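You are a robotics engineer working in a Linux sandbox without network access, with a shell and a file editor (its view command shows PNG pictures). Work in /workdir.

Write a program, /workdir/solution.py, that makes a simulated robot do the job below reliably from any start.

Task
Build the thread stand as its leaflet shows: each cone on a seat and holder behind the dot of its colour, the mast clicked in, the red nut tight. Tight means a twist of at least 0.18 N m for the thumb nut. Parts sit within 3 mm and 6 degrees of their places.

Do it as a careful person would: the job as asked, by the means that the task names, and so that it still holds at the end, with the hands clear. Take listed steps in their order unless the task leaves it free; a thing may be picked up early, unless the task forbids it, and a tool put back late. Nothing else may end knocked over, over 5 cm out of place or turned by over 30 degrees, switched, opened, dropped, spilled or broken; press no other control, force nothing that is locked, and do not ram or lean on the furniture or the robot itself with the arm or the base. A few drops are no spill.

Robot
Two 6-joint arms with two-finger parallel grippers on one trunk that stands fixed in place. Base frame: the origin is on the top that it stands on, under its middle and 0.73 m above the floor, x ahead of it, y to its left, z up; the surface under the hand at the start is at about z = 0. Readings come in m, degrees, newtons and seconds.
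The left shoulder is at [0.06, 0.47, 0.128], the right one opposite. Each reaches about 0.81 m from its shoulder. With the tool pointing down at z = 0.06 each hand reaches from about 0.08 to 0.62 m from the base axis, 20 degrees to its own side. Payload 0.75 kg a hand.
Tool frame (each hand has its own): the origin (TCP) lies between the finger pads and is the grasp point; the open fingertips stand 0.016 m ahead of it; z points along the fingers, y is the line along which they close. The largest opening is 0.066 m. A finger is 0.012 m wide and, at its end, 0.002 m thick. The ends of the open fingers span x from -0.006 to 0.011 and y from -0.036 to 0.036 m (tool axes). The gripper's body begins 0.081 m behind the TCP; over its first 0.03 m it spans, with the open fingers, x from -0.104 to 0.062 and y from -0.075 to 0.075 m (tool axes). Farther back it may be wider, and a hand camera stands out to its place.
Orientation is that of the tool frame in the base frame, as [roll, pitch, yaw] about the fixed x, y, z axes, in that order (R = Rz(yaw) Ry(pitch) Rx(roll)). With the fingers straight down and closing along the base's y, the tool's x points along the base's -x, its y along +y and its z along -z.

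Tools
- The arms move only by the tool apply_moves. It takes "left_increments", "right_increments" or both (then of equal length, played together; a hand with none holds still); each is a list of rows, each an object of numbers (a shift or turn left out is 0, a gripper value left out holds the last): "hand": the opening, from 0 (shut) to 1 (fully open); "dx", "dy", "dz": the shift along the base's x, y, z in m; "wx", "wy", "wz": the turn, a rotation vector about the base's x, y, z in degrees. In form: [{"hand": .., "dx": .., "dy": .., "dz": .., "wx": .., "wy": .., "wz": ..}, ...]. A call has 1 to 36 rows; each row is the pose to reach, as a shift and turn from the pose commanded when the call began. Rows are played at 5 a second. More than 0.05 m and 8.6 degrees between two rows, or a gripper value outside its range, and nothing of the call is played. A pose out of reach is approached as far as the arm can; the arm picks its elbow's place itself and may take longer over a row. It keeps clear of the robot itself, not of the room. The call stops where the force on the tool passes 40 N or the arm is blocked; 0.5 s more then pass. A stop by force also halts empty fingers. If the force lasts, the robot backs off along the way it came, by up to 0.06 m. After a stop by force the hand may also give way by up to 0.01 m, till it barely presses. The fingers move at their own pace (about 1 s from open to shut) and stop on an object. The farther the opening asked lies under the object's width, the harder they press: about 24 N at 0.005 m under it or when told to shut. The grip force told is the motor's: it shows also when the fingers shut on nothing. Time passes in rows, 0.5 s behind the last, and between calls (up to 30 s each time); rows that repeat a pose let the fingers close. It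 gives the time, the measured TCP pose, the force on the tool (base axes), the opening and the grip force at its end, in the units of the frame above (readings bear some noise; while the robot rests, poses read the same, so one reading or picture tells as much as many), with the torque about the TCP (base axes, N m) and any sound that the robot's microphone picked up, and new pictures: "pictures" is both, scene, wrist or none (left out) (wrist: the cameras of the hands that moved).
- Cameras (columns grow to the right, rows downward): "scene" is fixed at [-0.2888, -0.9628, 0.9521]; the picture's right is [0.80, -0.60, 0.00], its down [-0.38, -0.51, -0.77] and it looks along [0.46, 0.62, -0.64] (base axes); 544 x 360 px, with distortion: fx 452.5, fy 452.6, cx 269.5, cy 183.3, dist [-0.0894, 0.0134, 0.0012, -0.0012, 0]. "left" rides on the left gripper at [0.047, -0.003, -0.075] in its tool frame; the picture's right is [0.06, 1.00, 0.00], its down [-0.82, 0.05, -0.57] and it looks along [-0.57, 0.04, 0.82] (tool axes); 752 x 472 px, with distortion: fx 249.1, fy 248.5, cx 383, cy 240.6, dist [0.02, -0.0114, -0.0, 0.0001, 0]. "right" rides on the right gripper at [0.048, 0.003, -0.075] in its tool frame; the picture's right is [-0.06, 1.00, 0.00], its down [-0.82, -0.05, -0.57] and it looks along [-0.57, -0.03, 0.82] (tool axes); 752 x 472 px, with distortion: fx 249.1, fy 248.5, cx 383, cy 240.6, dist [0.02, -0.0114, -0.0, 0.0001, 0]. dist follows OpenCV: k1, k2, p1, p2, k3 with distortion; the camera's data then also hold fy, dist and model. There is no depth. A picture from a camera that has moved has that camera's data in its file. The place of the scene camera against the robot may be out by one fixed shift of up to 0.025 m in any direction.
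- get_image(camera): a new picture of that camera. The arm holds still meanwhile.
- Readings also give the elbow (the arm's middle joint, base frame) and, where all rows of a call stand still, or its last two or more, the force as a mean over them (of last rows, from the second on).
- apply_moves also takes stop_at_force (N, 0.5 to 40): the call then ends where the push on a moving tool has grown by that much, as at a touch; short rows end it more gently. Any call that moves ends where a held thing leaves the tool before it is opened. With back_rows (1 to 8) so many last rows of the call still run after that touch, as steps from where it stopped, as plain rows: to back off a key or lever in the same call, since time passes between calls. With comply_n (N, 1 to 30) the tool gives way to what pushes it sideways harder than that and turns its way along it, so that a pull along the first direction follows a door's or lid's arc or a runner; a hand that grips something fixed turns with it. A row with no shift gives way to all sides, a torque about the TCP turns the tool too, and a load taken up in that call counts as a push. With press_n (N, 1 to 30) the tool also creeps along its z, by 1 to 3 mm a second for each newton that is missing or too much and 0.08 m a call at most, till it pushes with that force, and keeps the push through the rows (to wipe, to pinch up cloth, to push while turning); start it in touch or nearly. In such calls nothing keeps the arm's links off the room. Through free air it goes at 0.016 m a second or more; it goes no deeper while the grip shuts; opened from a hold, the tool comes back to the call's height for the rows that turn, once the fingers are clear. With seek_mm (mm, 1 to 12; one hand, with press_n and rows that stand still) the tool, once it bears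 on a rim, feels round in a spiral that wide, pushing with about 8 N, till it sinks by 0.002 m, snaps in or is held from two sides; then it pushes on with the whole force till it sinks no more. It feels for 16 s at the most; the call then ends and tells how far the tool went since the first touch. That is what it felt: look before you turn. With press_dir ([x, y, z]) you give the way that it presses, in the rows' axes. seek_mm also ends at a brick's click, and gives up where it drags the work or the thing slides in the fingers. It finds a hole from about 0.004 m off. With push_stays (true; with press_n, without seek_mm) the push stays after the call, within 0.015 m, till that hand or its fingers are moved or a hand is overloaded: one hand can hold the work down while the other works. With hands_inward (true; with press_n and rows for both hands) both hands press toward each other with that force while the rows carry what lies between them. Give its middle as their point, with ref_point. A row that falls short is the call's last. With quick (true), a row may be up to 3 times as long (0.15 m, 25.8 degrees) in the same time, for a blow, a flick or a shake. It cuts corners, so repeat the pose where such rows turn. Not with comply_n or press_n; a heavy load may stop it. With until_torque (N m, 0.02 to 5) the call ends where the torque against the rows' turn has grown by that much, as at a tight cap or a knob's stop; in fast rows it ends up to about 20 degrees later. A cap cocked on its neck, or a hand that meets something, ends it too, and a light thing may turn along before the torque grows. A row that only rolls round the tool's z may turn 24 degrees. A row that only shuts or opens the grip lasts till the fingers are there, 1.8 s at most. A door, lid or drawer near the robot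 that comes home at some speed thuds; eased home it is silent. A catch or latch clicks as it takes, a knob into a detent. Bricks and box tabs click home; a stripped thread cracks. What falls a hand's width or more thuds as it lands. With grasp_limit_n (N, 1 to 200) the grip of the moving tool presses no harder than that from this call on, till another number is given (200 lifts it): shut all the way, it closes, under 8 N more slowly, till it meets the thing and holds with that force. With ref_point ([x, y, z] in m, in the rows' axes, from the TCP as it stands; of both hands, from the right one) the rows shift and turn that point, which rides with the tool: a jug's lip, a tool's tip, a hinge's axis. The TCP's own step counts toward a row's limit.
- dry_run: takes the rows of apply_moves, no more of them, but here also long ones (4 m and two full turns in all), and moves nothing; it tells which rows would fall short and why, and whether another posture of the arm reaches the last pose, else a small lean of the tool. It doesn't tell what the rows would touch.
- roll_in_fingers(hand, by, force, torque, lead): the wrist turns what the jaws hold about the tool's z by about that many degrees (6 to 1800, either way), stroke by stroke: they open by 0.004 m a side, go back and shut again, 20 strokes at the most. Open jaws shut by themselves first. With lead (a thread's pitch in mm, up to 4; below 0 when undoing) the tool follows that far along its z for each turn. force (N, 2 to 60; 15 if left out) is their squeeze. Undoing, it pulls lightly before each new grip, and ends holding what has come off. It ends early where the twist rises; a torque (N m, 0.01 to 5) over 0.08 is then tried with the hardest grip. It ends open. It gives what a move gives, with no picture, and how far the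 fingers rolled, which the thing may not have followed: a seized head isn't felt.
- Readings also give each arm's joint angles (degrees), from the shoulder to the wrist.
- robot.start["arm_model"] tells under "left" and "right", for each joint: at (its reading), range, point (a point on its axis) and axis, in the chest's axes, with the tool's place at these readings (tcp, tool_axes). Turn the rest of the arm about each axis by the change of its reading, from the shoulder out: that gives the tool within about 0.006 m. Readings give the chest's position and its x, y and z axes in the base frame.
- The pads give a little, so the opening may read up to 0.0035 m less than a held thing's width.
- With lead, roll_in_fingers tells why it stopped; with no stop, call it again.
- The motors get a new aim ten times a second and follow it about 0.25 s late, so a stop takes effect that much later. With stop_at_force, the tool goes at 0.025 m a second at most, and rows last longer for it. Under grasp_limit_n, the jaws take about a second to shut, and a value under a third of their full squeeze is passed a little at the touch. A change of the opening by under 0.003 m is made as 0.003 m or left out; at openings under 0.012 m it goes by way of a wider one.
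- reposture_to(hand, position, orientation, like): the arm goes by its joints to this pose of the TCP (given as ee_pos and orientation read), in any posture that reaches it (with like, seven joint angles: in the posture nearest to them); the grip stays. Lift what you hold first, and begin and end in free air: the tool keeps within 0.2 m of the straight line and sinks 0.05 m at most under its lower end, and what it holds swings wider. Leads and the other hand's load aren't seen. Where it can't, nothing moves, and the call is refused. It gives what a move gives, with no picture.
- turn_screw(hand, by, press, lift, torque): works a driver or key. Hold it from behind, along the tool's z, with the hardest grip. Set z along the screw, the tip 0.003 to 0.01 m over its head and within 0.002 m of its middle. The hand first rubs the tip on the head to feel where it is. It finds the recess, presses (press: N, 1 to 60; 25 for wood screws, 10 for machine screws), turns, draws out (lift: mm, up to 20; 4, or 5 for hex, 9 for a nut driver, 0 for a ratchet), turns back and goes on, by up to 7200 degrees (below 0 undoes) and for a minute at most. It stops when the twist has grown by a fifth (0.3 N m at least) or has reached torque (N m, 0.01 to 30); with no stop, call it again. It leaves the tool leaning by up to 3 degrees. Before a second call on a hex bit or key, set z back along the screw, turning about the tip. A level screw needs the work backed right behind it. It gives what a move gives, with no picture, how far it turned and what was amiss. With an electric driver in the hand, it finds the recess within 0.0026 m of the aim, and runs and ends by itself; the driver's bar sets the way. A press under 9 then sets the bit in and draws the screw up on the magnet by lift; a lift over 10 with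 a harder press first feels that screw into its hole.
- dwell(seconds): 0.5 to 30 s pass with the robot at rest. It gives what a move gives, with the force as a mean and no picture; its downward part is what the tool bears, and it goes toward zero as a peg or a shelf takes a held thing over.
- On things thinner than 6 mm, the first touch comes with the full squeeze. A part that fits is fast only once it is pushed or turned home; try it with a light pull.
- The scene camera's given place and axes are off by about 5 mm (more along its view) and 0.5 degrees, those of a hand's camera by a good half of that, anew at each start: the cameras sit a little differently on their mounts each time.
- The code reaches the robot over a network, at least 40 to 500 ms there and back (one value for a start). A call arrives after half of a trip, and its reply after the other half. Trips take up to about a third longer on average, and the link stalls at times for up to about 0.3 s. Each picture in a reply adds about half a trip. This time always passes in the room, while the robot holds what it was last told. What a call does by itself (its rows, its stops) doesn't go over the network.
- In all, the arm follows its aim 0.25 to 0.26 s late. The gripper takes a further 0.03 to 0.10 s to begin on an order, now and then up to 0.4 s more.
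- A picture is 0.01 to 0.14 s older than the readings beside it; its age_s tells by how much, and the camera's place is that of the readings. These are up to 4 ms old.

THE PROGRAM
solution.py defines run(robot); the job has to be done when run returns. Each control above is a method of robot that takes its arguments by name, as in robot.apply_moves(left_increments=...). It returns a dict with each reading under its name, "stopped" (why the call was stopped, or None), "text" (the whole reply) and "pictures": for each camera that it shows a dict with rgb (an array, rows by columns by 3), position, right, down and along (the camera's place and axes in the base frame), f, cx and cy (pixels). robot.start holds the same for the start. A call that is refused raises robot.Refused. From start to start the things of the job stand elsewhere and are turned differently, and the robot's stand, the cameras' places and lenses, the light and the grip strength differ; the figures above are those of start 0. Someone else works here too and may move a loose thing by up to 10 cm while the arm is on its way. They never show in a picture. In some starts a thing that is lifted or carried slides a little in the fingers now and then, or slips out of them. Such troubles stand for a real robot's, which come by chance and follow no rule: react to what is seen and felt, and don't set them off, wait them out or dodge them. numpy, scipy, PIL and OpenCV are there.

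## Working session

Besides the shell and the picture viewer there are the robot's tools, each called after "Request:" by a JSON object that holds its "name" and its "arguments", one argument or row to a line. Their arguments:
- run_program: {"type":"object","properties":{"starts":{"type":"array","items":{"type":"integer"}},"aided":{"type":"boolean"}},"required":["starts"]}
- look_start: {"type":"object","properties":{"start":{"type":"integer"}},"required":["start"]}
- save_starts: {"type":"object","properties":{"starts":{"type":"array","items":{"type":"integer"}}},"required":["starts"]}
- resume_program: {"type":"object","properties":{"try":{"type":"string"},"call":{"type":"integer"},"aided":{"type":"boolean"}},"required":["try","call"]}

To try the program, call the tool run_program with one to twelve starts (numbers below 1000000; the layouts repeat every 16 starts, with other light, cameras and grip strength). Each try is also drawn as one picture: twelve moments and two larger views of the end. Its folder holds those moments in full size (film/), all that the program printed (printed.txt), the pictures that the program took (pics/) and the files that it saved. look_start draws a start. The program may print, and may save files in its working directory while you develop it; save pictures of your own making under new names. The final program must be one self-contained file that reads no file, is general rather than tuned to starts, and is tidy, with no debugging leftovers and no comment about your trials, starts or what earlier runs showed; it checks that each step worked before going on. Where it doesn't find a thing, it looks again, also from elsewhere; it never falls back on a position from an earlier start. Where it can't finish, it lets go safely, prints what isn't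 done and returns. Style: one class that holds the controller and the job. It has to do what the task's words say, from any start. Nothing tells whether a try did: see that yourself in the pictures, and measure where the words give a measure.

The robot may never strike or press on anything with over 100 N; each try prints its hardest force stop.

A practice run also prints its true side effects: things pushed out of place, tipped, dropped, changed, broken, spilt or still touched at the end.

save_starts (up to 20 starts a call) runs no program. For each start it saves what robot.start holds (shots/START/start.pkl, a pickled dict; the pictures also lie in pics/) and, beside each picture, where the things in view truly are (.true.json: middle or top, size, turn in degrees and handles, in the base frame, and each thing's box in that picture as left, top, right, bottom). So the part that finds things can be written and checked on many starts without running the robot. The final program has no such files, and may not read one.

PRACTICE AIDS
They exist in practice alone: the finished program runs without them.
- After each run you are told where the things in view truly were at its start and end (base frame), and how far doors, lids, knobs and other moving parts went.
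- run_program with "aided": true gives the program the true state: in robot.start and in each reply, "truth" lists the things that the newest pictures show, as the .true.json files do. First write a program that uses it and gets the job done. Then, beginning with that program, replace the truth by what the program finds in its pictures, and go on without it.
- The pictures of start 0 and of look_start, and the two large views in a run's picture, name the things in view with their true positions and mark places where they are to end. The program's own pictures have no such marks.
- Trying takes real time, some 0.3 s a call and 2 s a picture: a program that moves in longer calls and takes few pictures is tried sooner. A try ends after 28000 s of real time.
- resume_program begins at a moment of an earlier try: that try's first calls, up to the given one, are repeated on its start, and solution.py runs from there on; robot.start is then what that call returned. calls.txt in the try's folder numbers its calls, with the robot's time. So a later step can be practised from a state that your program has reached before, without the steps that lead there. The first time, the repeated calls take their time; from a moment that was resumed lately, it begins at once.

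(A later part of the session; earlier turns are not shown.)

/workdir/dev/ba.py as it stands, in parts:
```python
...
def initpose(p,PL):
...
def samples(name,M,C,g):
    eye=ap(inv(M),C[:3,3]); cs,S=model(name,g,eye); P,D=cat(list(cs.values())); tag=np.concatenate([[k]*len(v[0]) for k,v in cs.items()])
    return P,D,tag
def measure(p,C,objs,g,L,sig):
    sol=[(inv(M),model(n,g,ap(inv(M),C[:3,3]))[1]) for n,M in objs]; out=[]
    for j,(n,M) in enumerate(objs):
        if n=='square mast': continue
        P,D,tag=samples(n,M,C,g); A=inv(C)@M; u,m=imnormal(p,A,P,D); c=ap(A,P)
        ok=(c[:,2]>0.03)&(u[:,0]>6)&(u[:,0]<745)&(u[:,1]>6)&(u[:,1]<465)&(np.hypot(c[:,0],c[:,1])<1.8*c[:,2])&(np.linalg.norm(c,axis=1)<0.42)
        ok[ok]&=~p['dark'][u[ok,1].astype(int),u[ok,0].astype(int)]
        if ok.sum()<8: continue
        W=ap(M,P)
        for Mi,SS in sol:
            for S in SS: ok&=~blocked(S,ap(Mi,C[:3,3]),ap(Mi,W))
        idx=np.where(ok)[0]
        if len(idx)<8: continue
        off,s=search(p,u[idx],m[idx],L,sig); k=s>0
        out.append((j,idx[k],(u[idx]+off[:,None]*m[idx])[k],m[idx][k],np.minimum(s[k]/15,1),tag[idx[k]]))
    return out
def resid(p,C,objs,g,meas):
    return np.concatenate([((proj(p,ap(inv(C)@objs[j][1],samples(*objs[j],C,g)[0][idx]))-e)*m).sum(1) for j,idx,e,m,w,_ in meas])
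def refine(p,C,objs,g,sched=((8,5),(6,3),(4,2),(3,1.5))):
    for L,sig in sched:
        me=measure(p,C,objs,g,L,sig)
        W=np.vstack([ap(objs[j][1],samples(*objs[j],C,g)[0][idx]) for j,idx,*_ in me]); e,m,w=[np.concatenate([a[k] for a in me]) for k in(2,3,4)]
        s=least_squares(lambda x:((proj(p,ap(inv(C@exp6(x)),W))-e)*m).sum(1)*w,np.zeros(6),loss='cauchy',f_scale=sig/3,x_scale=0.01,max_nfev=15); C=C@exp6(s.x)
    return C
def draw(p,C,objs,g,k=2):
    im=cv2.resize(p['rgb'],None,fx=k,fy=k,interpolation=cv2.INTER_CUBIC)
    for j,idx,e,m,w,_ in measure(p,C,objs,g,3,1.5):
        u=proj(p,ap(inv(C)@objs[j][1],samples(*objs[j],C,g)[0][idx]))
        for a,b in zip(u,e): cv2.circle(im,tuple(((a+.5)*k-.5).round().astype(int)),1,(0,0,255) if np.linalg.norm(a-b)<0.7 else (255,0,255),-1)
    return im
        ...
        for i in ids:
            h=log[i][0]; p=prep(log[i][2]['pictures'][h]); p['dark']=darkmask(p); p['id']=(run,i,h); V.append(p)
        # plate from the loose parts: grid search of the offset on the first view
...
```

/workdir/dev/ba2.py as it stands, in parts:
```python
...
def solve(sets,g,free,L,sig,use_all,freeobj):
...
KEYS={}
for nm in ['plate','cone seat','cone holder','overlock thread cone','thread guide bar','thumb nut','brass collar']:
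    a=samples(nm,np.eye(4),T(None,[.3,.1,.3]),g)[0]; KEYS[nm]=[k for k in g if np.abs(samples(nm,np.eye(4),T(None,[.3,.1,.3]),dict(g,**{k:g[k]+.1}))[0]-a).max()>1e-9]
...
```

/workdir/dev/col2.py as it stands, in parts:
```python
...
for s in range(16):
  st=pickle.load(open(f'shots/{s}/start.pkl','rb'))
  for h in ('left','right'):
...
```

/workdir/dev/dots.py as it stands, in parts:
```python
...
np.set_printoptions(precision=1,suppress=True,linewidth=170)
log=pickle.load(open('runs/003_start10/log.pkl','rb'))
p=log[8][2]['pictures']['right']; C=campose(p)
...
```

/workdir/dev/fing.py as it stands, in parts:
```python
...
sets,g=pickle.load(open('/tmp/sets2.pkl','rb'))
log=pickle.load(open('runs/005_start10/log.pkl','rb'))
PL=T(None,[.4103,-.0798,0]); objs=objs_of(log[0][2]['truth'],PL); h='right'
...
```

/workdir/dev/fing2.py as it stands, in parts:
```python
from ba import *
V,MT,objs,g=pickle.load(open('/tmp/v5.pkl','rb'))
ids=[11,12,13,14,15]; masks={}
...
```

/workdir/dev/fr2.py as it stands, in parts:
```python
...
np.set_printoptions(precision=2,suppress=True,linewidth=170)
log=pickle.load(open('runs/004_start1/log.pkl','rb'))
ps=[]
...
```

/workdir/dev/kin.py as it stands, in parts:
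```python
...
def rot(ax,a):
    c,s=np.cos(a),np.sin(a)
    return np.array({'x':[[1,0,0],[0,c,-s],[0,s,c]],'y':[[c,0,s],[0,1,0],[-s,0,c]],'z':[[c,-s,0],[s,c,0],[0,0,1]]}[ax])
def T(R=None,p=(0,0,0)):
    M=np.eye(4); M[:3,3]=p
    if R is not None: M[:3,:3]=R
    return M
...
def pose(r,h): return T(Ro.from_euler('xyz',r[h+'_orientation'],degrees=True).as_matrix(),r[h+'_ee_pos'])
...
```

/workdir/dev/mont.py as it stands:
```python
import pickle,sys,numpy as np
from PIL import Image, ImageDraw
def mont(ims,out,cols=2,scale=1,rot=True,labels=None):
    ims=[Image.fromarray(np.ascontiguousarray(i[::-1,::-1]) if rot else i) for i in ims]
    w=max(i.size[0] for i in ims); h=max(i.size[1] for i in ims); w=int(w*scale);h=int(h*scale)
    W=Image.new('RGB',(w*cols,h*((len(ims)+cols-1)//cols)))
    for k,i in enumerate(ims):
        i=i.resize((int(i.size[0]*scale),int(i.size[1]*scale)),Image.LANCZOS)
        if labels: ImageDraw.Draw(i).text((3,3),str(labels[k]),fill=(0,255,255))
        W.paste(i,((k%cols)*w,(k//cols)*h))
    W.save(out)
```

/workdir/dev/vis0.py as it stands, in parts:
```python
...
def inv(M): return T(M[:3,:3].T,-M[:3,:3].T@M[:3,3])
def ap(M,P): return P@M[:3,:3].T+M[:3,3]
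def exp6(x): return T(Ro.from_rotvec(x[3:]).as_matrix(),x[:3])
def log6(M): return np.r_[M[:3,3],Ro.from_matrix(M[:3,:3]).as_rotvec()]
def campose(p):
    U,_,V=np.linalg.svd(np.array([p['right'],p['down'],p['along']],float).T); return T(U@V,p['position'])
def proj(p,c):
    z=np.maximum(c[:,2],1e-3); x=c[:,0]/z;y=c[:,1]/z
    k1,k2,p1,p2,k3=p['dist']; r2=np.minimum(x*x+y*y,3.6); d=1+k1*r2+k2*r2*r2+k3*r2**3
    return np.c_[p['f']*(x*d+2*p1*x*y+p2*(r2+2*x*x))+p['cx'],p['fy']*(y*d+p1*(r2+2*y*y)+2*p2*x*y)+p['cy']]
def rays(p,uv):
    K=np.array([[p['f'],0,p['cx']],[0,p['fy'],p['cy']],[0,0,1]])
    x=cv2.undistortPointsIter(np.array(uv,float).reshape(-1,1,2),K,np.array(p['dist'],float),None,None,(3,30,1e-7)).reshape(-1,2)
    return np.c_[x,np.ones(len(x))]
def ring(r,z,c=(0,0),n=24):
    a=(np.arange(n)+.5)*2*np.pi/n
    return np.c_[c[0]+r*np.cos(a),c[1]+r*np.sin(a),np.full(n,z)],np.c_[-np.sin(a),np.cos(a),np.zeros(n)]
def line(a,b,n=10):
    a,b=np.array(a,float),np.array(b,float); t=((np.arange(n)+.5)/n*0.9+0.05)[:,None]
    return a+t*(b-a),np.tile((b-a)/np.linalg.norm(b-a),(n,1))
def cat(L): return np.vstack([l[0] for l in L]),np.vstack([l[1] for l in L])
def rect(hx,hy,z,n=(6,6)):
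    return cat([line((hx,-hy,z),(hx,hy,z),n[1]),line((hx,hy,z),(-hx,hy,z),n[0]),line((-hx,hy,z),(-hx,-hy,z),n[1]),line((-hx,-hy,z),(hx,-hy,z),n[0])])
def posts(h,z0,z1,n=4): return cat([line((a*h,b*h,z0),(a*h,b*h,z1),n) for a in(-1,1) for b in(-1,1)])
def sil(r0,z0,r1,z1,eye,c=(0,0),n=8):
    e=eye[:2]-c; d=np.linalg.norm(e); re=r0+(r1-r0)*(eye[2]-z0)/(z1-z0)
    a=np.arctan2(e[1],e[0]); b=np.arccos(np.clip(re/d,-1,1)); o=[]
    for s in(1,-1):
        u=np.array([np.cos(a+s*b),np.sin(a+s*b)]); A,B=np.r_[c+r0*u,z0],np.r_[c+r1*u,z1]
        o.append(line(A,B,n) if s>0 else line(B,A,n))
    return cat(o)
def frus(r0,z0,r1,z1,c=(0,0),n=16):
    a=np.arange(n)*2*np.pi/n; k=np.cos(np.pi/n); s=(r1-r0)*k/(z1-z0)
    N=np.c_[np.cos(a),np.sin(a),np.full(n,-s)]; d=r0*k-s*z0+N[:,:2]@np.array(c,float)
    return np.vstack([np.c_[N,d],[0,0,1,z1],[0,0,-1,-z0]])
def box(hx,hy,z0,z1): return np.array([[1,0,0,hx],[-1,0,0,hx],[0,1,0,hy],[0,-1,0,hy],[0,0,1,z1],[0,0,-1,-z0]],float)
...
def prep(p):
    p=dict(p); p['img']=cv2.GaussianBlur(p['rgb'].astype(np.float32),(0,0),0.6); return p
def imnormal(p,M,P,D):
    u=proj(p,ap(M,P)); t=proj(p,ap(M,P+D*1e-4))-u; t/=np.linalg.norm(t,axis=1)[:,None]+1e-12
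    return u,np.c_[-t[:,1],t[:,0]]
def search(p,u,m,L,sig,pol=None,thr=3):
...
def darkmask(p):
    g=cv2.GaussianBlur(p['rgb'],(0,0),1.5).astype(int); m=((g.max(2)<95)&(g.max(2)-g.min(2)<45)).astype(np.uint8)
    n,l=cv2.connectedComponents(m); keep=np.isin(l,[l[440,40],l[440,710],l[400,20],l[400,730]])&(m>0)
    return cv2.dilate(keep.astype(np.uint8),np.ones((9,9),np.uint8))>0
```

View /tmp/a.png

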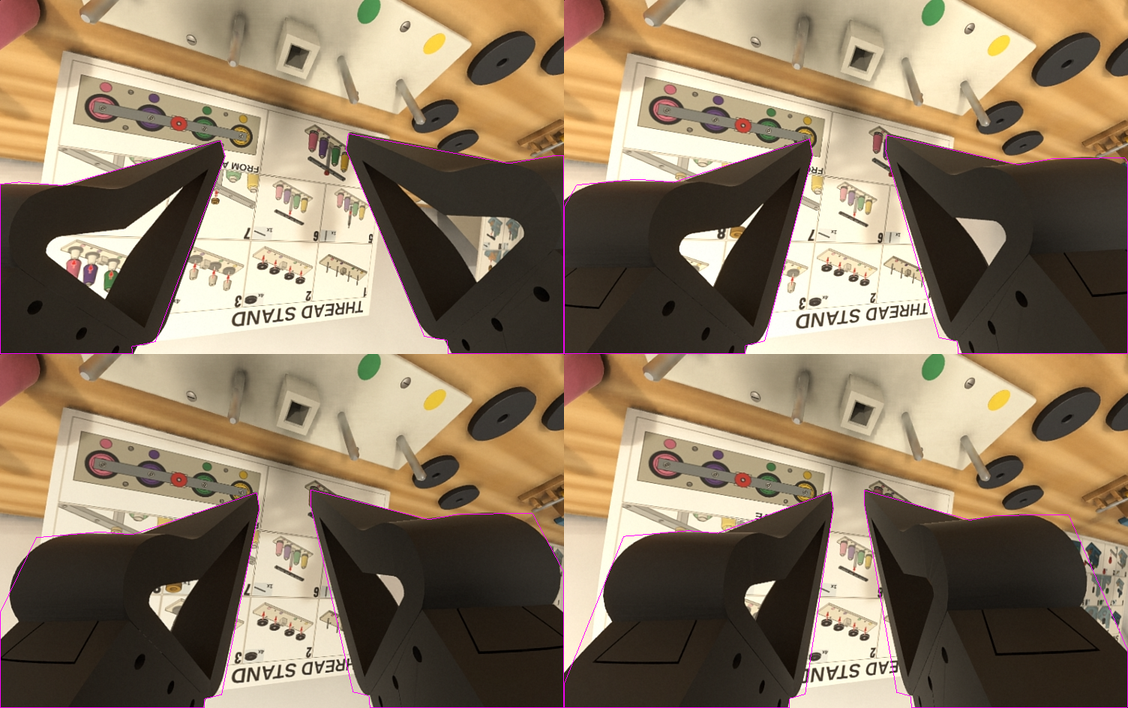

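View /tmp/b.png

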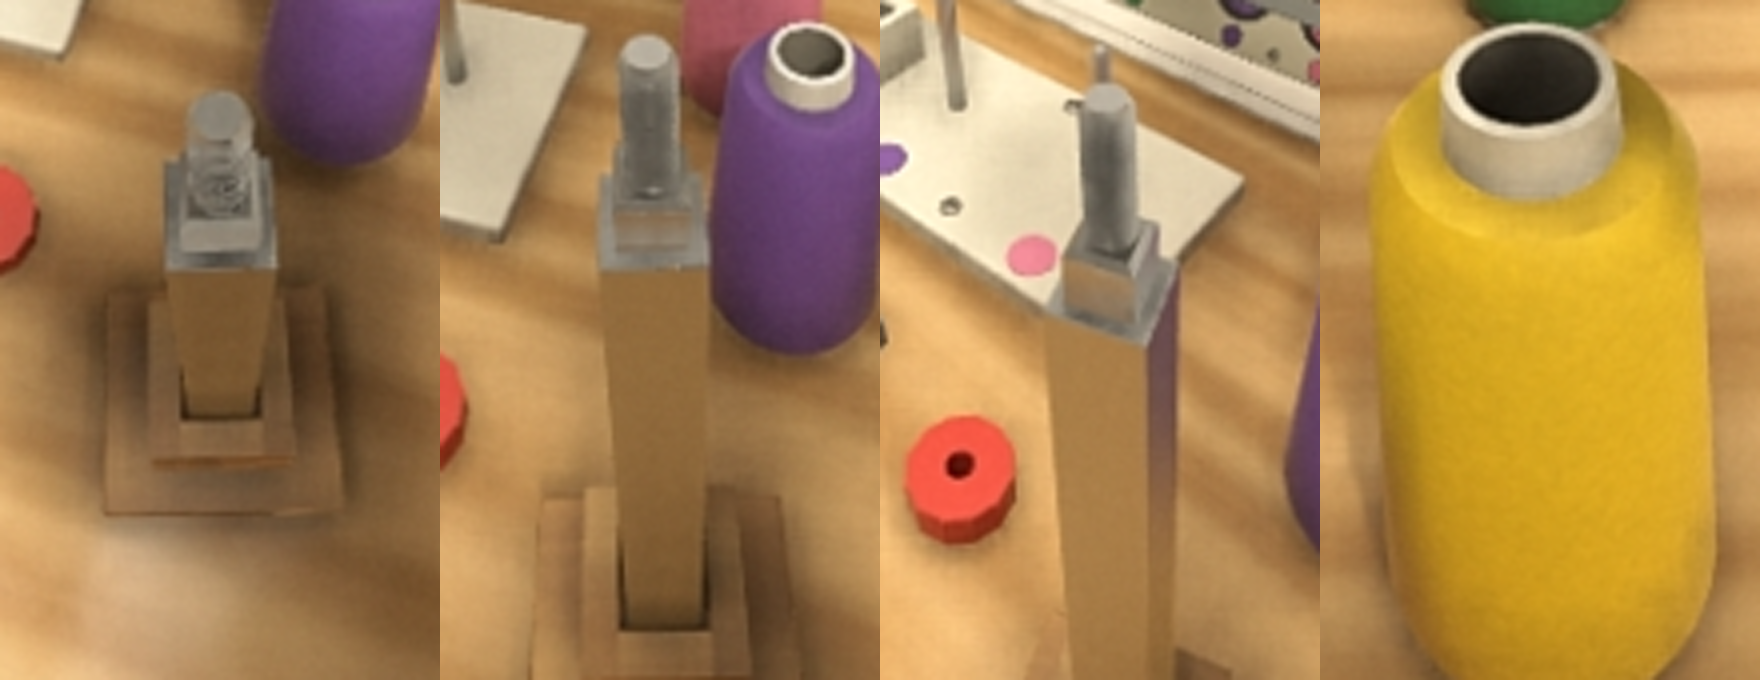

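```bash
cd /workdir/dev; cat > ba3.py <<'E'
import ba,ba2
from ba2 import *
V,MT,objs,g=pickle.load(open('/tmp/v5.pkl','rb'))
p=V[25]
def bp(i,x,y,x0,y0,dx):   # crop px -> height on the plane at dx from the mast axis toward the camera
    p=V[i]; C=p['C']; r=rays(p,[[751-(x0+(x+.5)/4-.5),471-(y0+(y+.5)/4-.5)]])[0]@C[:3,:3].T; M=T(rot('z',np.radians(17)),[.268,-.333,0]); o=ap(inv(M),C[:3,3]); r=r@M[:3,:3]
    return (o+r*(-dx-o[0])/r[0])*1000 if dx is not None else (o+r*(0.010-o[2])/r[2])*1000
for n,x,y,dx in [('tip',647,50,0),('spigtop',616,203,.0053),('spigtop',691,203,.0053),('spigbot',616,250,.0053),('shoulder',600,267,.008),('shoulder',710,267,.008),('hole',620,632,.009),('hole',712,632,.009)]: print(n,bp(25,x-440,y,325,275,dx))
for n,x,y,dx in [('base',105,513,None),('base',345,513,None),('base',108,290,None),('up',152,458,.017),('up',295,458,.017),('hole',180,420,.009)]: print(n,bp(20,x,y,325,260,dx))
old=ba.model
def model(name,g,eye):
    if name=='square mast':
        g={k:v/1000 for k,v in g.items()}; C={}
        C['shaft']=posts(g['m0'],g['bz'],g['mz'],10); C['shoulder']=rect(g['m0'],g['m0'],g['mz'],(4,4)); C['spig']=cat([rect(g['m1'],g['m1'],g['m1z'],(3,3)),posts(g['m1'],g['mz'],g['m1z'],3)])
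        C['stud']=sil(g['mr'],g['m1z']+.002,g['mr'],g['mt']-.002,eye,n=6); C['tip']=ring(g['mtr'],g['mt'],n=10)
        C['block']=cat([rect(g['b0'],g['b0'],g['b0z']),rect(g['b1'],g['b1'],g['bz']),rect(g['b2'],g['b2'],g['bz'],(4,4))])
        return C,[box(g['m0'],g['m0'],.01,g['mz']),box(g['m1'],g['m1'],.1,g['m1z']),frus(g['mr'],.1,g['mr'],g['mt']-.0015),box(g['b0'],g['b0'],0,g['b0z']),box(g['b1'],g['b1'],0,g['bz'])]
    if name=='overlock thread cone':
        g={k:v/1000 for k,v in g.items()}; C={}
        C['top']=ring(g['c2'],g['ch']);C['hole']=ring(g['chole'],g['ch']);C['neck']=ring(g['c2'],g['cn']);C['bot']=ring(g['c0'],g['cz0'],n=32);C['sh']=ring(g['c1'],g['cz']);C['sil']=sil(g['c0'],g['cz0'],g['c1'],g['cz'],eye,n=12)
        return C,[frus(g['c0'],g['cz0'],g['c1'],g['cz']),frus(g['c2'],0.09,g['c2'],g['ch']),frus(g['c1'],g['cz'],g['c2'],g['cn'])]
    return old(name,g,eye)
ba.model=model
src=open('ba.py').read(); a=src.index('def measure'); b=src.index('def resid'); exec(src[a:b].replace("if n=='square mast': continue","pass"),ba.__dict__); ba2.measure=ba.measure
g.update(m0=8,mz=176,m1=5.3,m1z=187,mr=4,mt=211,mtr=2.8,b0=30,b0z=10,b1=17,bz=35,b2=9,c2=11.5,chole=9,cn=98,c1=21.5,cz=94,c0=27.7,cz0=6)
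for nm in ['square mast','overlock thread cone']:
    a=samples(nm,np.eye(4),T(None,[.3,.1,.3]),g)[0]; KEYS[nm]=[k for k in g if np.abs(samples(nm,np.eye(4),T(None,[.3,.1,.3]),dict(g,**{k:g[k]+.1}))[0]-a).max()>1e-9]
log=pickle.load(open('runs/005_start10/log.pkl','rb'))
S=dict(V=[V[i] for i in list(range(2,11))+list(range(18,34))],objs=objs,truth=log[0][2]['truth'])
for p in S['V']: p['C0']=p['C']
for L,sig in((5,3),(4,2),(3,1.5),(3,1.2),(3,1.2)): solve([S],g,[k for k in KEYS['square mast']+KEYS['overlock thread cone'] if k!='ch'],L,sig,True,3e7)
print({k:round(float(g[k]),1) for k in KEYS['square mast']+KEYS['overlock thread cone']})
for p in S['V'][::3]: print(log6(inv(p['C0'])@p['C'])*[1000,1000,1000,57,57,57])
def c(i,x,y,w=110,h=170): return draw(V[i],V[i]['C'],objs,g,4)[::-1,::-1][4*y:4*(y+h),4*x:4*(x+w)]
mont([c(20,325,260),c(25,325,275),c(26,320,255),c(32,320,260,h=190)],'/tmp/b.png',rot=False,cols=4)
E
python3 ba3.py
```

```text
tip [  0.     0.44 209.52]
spigtop [ -5.3    5.41 184.72]
spigtop [ -5.3   -5.02 184.31]
spigbot [ -5.3    5.84 173.46]
shoulder [ -8.     8.13 173.66]
shoulder [ -8.    -7.62 173.03]
hole [-9.   10.19 34.21]
hole [ -9.   -10.1   33.36]
base [-27.72  31.88  10.  ]
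base [-28.75 -31.07  10.  ]
base [28.02 32.45 10.  ]
up [-17.    18.55  26.48]
up [-17.   -18.45  19.63]
hole [-9.   11.11 30.12]
5 3 25 median res 0.30157867696407914
4 2 25 median res 0.22737965122137205
3 1.5 25 median res 0.2034460776556393
3 1.2 25 median res 0.19492931078617926
3 1.2 25 median res 0.19447638602536055
{'m0': 8.0, 'mz': 174.7, 'm1': 5.4, 'm1z': 188.6, 'mr': 4.0, 'mt': 211.3, 'mtr': 3.1, 'b0': 31.7, 'b0z': 9.5, 'b1': 18.0, 'bz': 40.2, 'b2': 10.2, 'c0': 27.7, 'c1': 21.4, 'cz': 94.0, 'c2': 11.0, 'ch': 108.0, 'chole': 8.7, 'cz0': 9.6, 'cn': 98.1}
[ 0.06  0.3   0.22  0.04 -0.07  0.03]
[-0.19 -0.55  0.31 -0.11  0.18  0.06]
[ 0.36  0.45 -0.3  -0.03 -0.06  0.06]
[-0.74  0.49  0.01  0.03 -0.02  0.06]
[-0.83  1.   -0.88  0.05  0.11  0.06]
[-0.56  0.62  0.68  0.   -0.03 -0.1 ]
[-0.81  1.41 -0.98  0.16  0.02  0.06]
[-0.59  0.89  0.63  0.19 -0.16 -0.13]
[-1.14  0.34 -0.15  0.2   0.12 -0.09]
```

View /tmp/b.png

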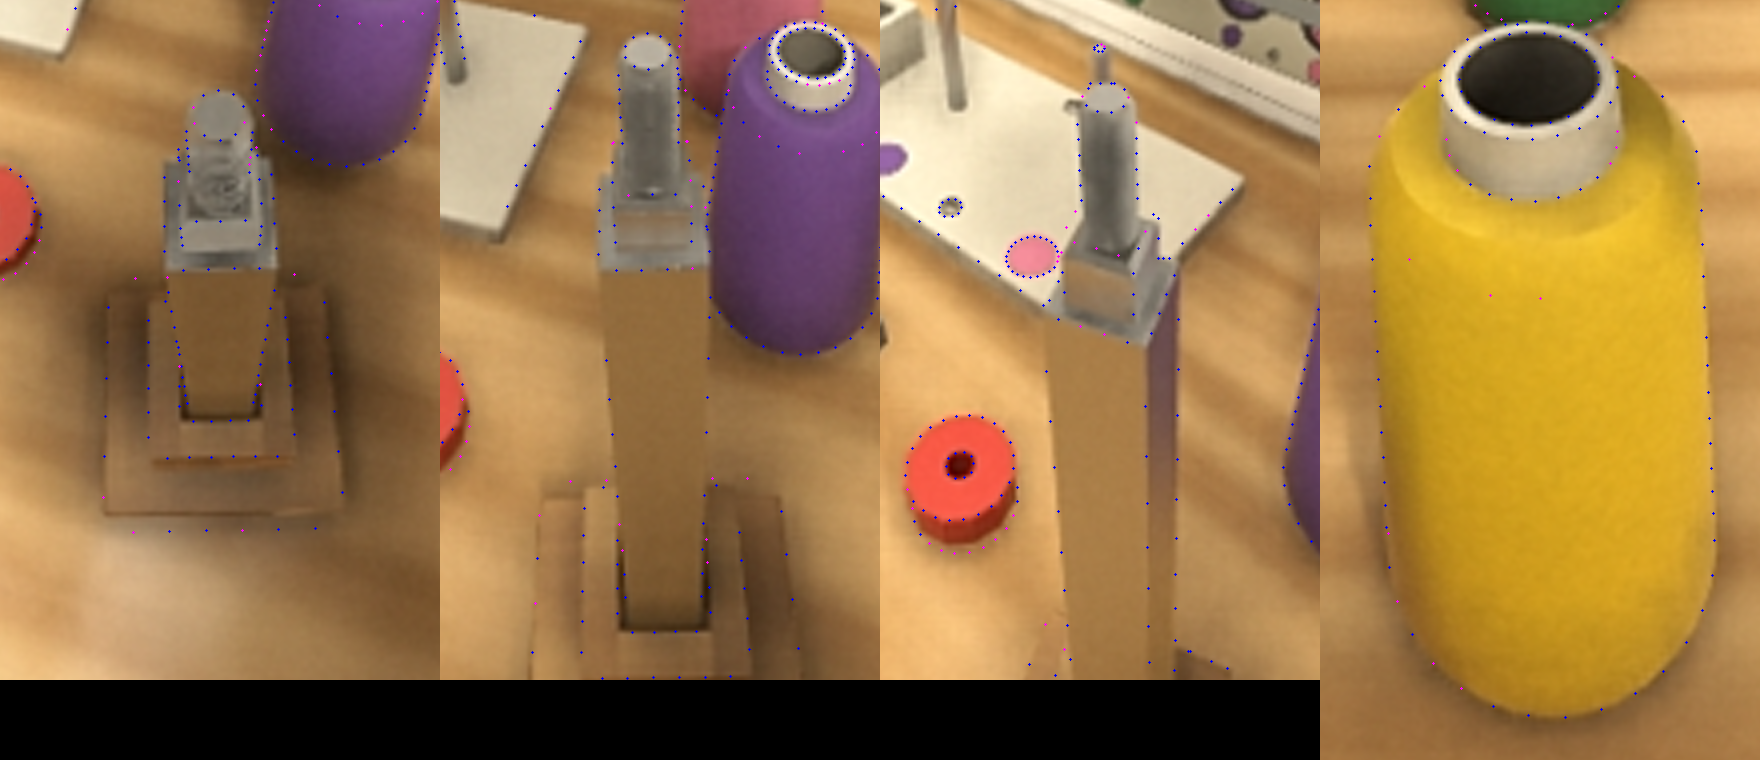

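```bash
cd /workdir/dev
cat > fing3.py <<'E'
from ba import *
V,MT,objs,g=pickle.load(open('/tmp/v5.pkl','rb'))
def edges(F,w):
    F=F.reshape(-1,3)/1000; o=[]
    for sg in(-1,1):
        X=np.c_[F[:,0],sg*(F[:,1]+w/2),F[:,2]]
        o+=[line(X[0],X[1],5),line(X[1],X[2],20),line(X[0],X[3],14),line(X[4],X[5],8)]
    return cat(o)
F=np.array([[7.9,.23,17.4],[-.6,.36,16.6],[-15,3,-40],[14,15,-12],[-18,8,-55],[8,10,-52]],float).ravel(); F0=F.copy()
def meas(p,M,F,L,sig):
    P,D=edges(F,p['w']); u,m=imnormal(p,inv(M),P,D); off,s=search(p,u,m,L,sig,thr=6); k=(s>0)&(u[:,1]<465); k[39:47]=k[86:]=False
    return k,(u+off[:,None]*m)[k],m[k]
def r(p,M,F,me): return ((proj(p,ap(inv(M),edges(F,p['w'])[0][me[0]]))-me[1])*me[2]).sum(1)
for L,sig in((8,5),(4,2),(3,1.5)):
    me={i:meas(V[i],MT,F,L,sig) for i in(3,5,11,12,13,14,15)}
    s=least_squares(lambda F:np.concatenate([r(V[i],MT,F,me[i]) for i in me]+[(F-F0)*.3]),F,loss='cauchy',f_scale=.5); F=s.x
print(F.reshape(-1,3),np.median(abs(s.fun)))
def mount(ps,MN):
    x=np.zeros(6)
    for L,sig in((22,14),(10,6),(5,3),(3,1.5)):
        me=[meas(p,exp6(x)@MN,F,L,sig) for p in ps]
        f=lambda x:np.concatenate([r(p,T(None,MN[:3,3]+x[:3])@T(Ro.from_rotvec(x[3:]).as_matrix()@MN[:3,:3]),F,m) for p,m in zip(ps,me)])
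        s=least_squares(lambda x:np.r_[f(x)/len(ps)**.5/2,x[:3]/.003,x[3:]/.005],np.zeros(6),loss='soft_l1',f_scale=sig/4,x_scale=.01); M=T(Ro.from_rotvec(s.x[3:]).as_matrix()@MN[:3,:3],MN[:3,3]+s.x[:3]); x=log6(M@inv(MN))
    return np.r_[x[:3]*1000,np.degrees(x[3:])],np.median(abs(f(s.x)))
log=pickle.load(open('runs/004_start1/log.pkl','rb'))
for h,ids in(('right',range(4,30,6)),('left',range(230,258,6))):
    ps=[dict(prep(log[i][2]['pictures'][h]),w=log[i][2][h+'_width']) for i in ids]; MN=inv(pose(log[ids[0]][2],h))@campose(ps[0]); print(h,mount(ps,MN),mount(ps[:1],MN))
A=[]
for s in range(16):
  st=pickle.load(open(f'shots/{s}/start.pkl','rb'))
  for h in ('left','right'):
    p=dict(prep(st['pictures'][h]),w=st[h+'_width']); m=mount([p],inv(pose(st,h))@campose(p)); A.append(np.r_[m[0],m[1]])
A=np.array(A); print(A[::2].mean(0),A[1::2].mean(0),A.std(0),A[:,6].max())
E
python3 fing3.py
cat > leaf.py <<'E'
from ba import *
sets,g=pickle.load(open('/tmp/sets2.pkl','rb'))
ims=[]
for s in range(16):
    st=pickle.load(open(f'shots/{s}/start.pkl','rb')); p=prep(st['pictures']['right']); p['dark']=darkmask(p)
    th={}
    for c in ('scene','left','right'):
        for t in json.load(open(f'shots/{s}/pics/000_{c}.true.json'))['things']: th[tuple(t['centre'])]=t
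    best=None
    for y in np.arange(-0.4,0,0.03):
        PL=T(None,[.41,y,0]); C=initpose(p,PL)
        if C is None: continue
        c=np.linalg.norm(log6(inv(campose(p))@C)/[.008,.008,.008,.04,.04,.04]); n=sum(len(m[1]) for m in measure(p,C,[('plate',PL)],g,2,1) for _ in [0] )
        C=refine(p,C,[('plate',PL)],g); me=measure(p,C,[('plate',PL)],g,2,1); n=(np.abs(resid(p,C,[('plate',PL)],g,me))<.5).sum()
        if best is None or n-3*c>best[0]: best=(n-3*c,y,C,PL)
    if best is None: print(s,None); continue
    _,y,C,PL=best
    # bird's eye view in the plate frame
    X,Y=np.meshgrid(np.arange(0.2,-0.1,-0.002),np.arange(.38,-.38,-.002),indexing='ij'); u=proj(p,ap(inv(C)@PL,np.c_[X.ravel(),Y.ravel(),0*X.ravel()])).astype(np.float32).reshape(X.shape+(2,))
    im=cv2.remap(p['rgb'],u[...,0],u[...,1],1); cv2.line(im,(85,50),(295,50),(255,0,0)); ims.append(im); print(s,round(y,2),end='; ')
mont(ims,'/tmp/a.png',cols=4,rot=False,labels=range(16))
E
python3 leaf.py
```

```text
[[  9.01   0.18  16.84]
 [ -1.25  -0.09  16.16]
 [-21.81   5.74 -39.78]
 [ 13.13  17.78 -11.63]
 [-18.     8.   -55.  ]
 [  8.    10.   -52.  ]] 0.35817444071858506
right (array([ 2.34,  0.32, -1.87, -0.01, -0.03,  0.02]), np.float64(0.07358697119933552)) (array([ 2.34,  0.32, -1.84, -0.02, -0.03,  0.03]), np.float64(0.08176175879408755))
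left (array([-0.47,  3.42,  1.62, -0.11,  0.01, -0.31]), np.float64(0.10949337663402478)) (array([-0.47,  3.42,  1.62, -0.08,  0.01, -0.3 ]), np.float64(0.10225548491128014))
[ 0.22  0.58  0.28 -0.09  0.   -0.07  0.12] [-0.01  0.32  0.22  0.07  0.01  0.02  0.12] [2.6  1.65 2.8  0.13 0.05 0.13 0.03] 0.18981262463876558
0 None
1 -0.07; 2 -0.16; 3 -0.31; 4 -0.07; 5 -0.19; 6 -0.07; 7 -0.19; 8 -0.22; 9 -0.13; 10 -0.07; 11 -0.07; 12 -0.13; 13 None
14 None
15 -0.19; 
```

View /tmp/a.png

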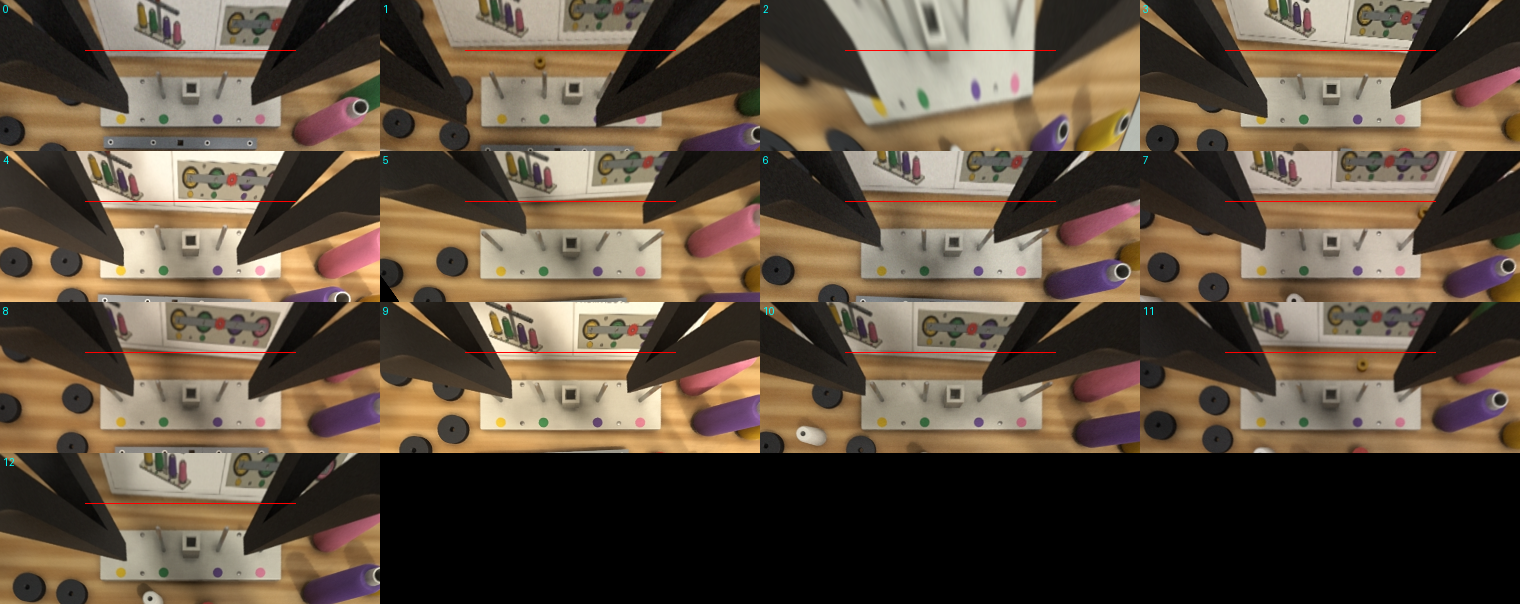

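```bash
cd /workdir/dev; cat > fing4.py <<'E'
src=open('fing3.py').read(); exec(src[:src.index("log=pickle")])
from scipy.sparse import lil_matrix
cams=[]
MN5=inv(V[11]['M'])@campose(V[11])
cams.append(([V[i] for i in(3,5,11,12,13,14,15)],MN5))
l3=pickle.load(open('runs/003_start10/log.pkl','rb')); ps=[dict(prep(l3[i][2]['pictures']['left']),w=l3[i][2]['left_width']) for i in(1,20,21,22)]; cams.append((ps,inv(pose(l3[1][2],'left'))@campose(ps[0])))
for s in range(16):
  st=pickle.load(open(f'shots/{s}/start.pkl','rb'))
  for h in ('left','right'):
    p=dict(prep(st['pictures'][h]),w=st[h+'_width']); cams.append(([p],inv(pose(st,h))@campose(p)))
X=np.array([mount(ps,MN)[0]*[1e-3,1e-3,1e-3,.01745,.01745,.01745] for ps,MN in cams]); F=F[:12]; F1=F.copy(); pad=F0[12:]
for it in range(2):
    me=[[meas(p,exp6(x)@MN,np.r_[F,pad],3,1.5) for p in ps] for x,(ps,MN) in zip(X,cams)]
    def f(z):
        F=z[:12]; X=z[12:].reshape(-1,6)/1000; o=[(F-F1)*.05,(F-F1)[[8,11]]*10]
        for x,(ps,MN),m in zip(X,cams,me):
            M=exp6(x)@MN; o+=[r(p,M,np.r_[F,pad],k)*.6 for p,k in zip(ps,m)]+[(M-MN)[:3,3]/.003,x[3:]/.004]
        return np.concatenate(o)
    s=least_squares(f,np.r_[F,X.ravel()*1000],loss='soft_l1',f_scale=1,max_nfev=6); F=s.x[:12]; X=s.x[12:].reshape(-1,6)/1000
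print(F.reshape(-1,3),np.median(abs(s.fun)))
D=np.array([np.r_[(exp6(x)@c[1]-c[1])[:3,3]*1000,np.degrees(x[3:])] for x,c in zip(X,cams)]); print(D[:6],D.mean(0),D.std(0))
# leaflet corners
def tri(name,obs):
    r=lambda X:np.concatenate([proj(V[i],ap(inv(V[i]['C']),X[None]))[0]-uv for i,uv in obs]); s=least_squares(r,[.55,-.1,.1]); print(name,s.x*1000,np.abs(s.fun).max())
R=lambda x,y,ox,oy:(751-(x-ox),471-(y-oy))
tri('top right',[(25,R(414,561,0,472)),(32,R(995,965,752,944))])
tri('top left',[(26,R(1076,584,752,472)),(11,(492,418))])
tri('bottom right',[(11,(84,68)),(20,R(398,207,0,0))])
tri('bottom left',[(11,(520,171)),(21,R(1116,120,752,0))])
E
python3 fing4.py
```

```text
[[  9.01   0.18  16.84]
 [ -1.25  -0.09  16.16]
 [-21.81   5.74 -39.78]
 [ 13.13  17.78 -11.63]
 [-18.     8.   -55.  ]
 [  8.    10.   -52.  ]] 0.35817444071858506
[[  8.86   0.31  16.82]
 [ -1.02  -0.12  15.66]
 [-21.     5.38 -39.78]
 [ 13.87  15.1  -11.63]] 0.07143579511700951
[[-1.77  1.4  -0.07  0.12 -0.01  0.18]
 [-2.68 -1.48  4.21 -0.14  0.06 -0.04]
 [ 0.77  1.8  -0.88  0.04  0.02 -0.14]
 [ 2.42 -0.43  2.95  0.01  0.11  0.02]
 [-0.54  2.95  1.37 -0.06  0.   -0.17]
 [ 2.34  0.92 -2.51 -0.03 -0.    0.05]] [ 0.04  0.41 -0.05 -0.    0.   -0.01] [2.55 1.61 2.8  0.09 0.05 0.12]
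top right [ 640.07 -294.87  263.96] 0.8476522494162282
top left [642.79 127.77 263.4 ] 0.7540407320657323
bottom right [ 502.41 -303.64   -6.51] 0.9070461341564737
bottom left [484.67 119.77   0.24] 3.895681154301087
```

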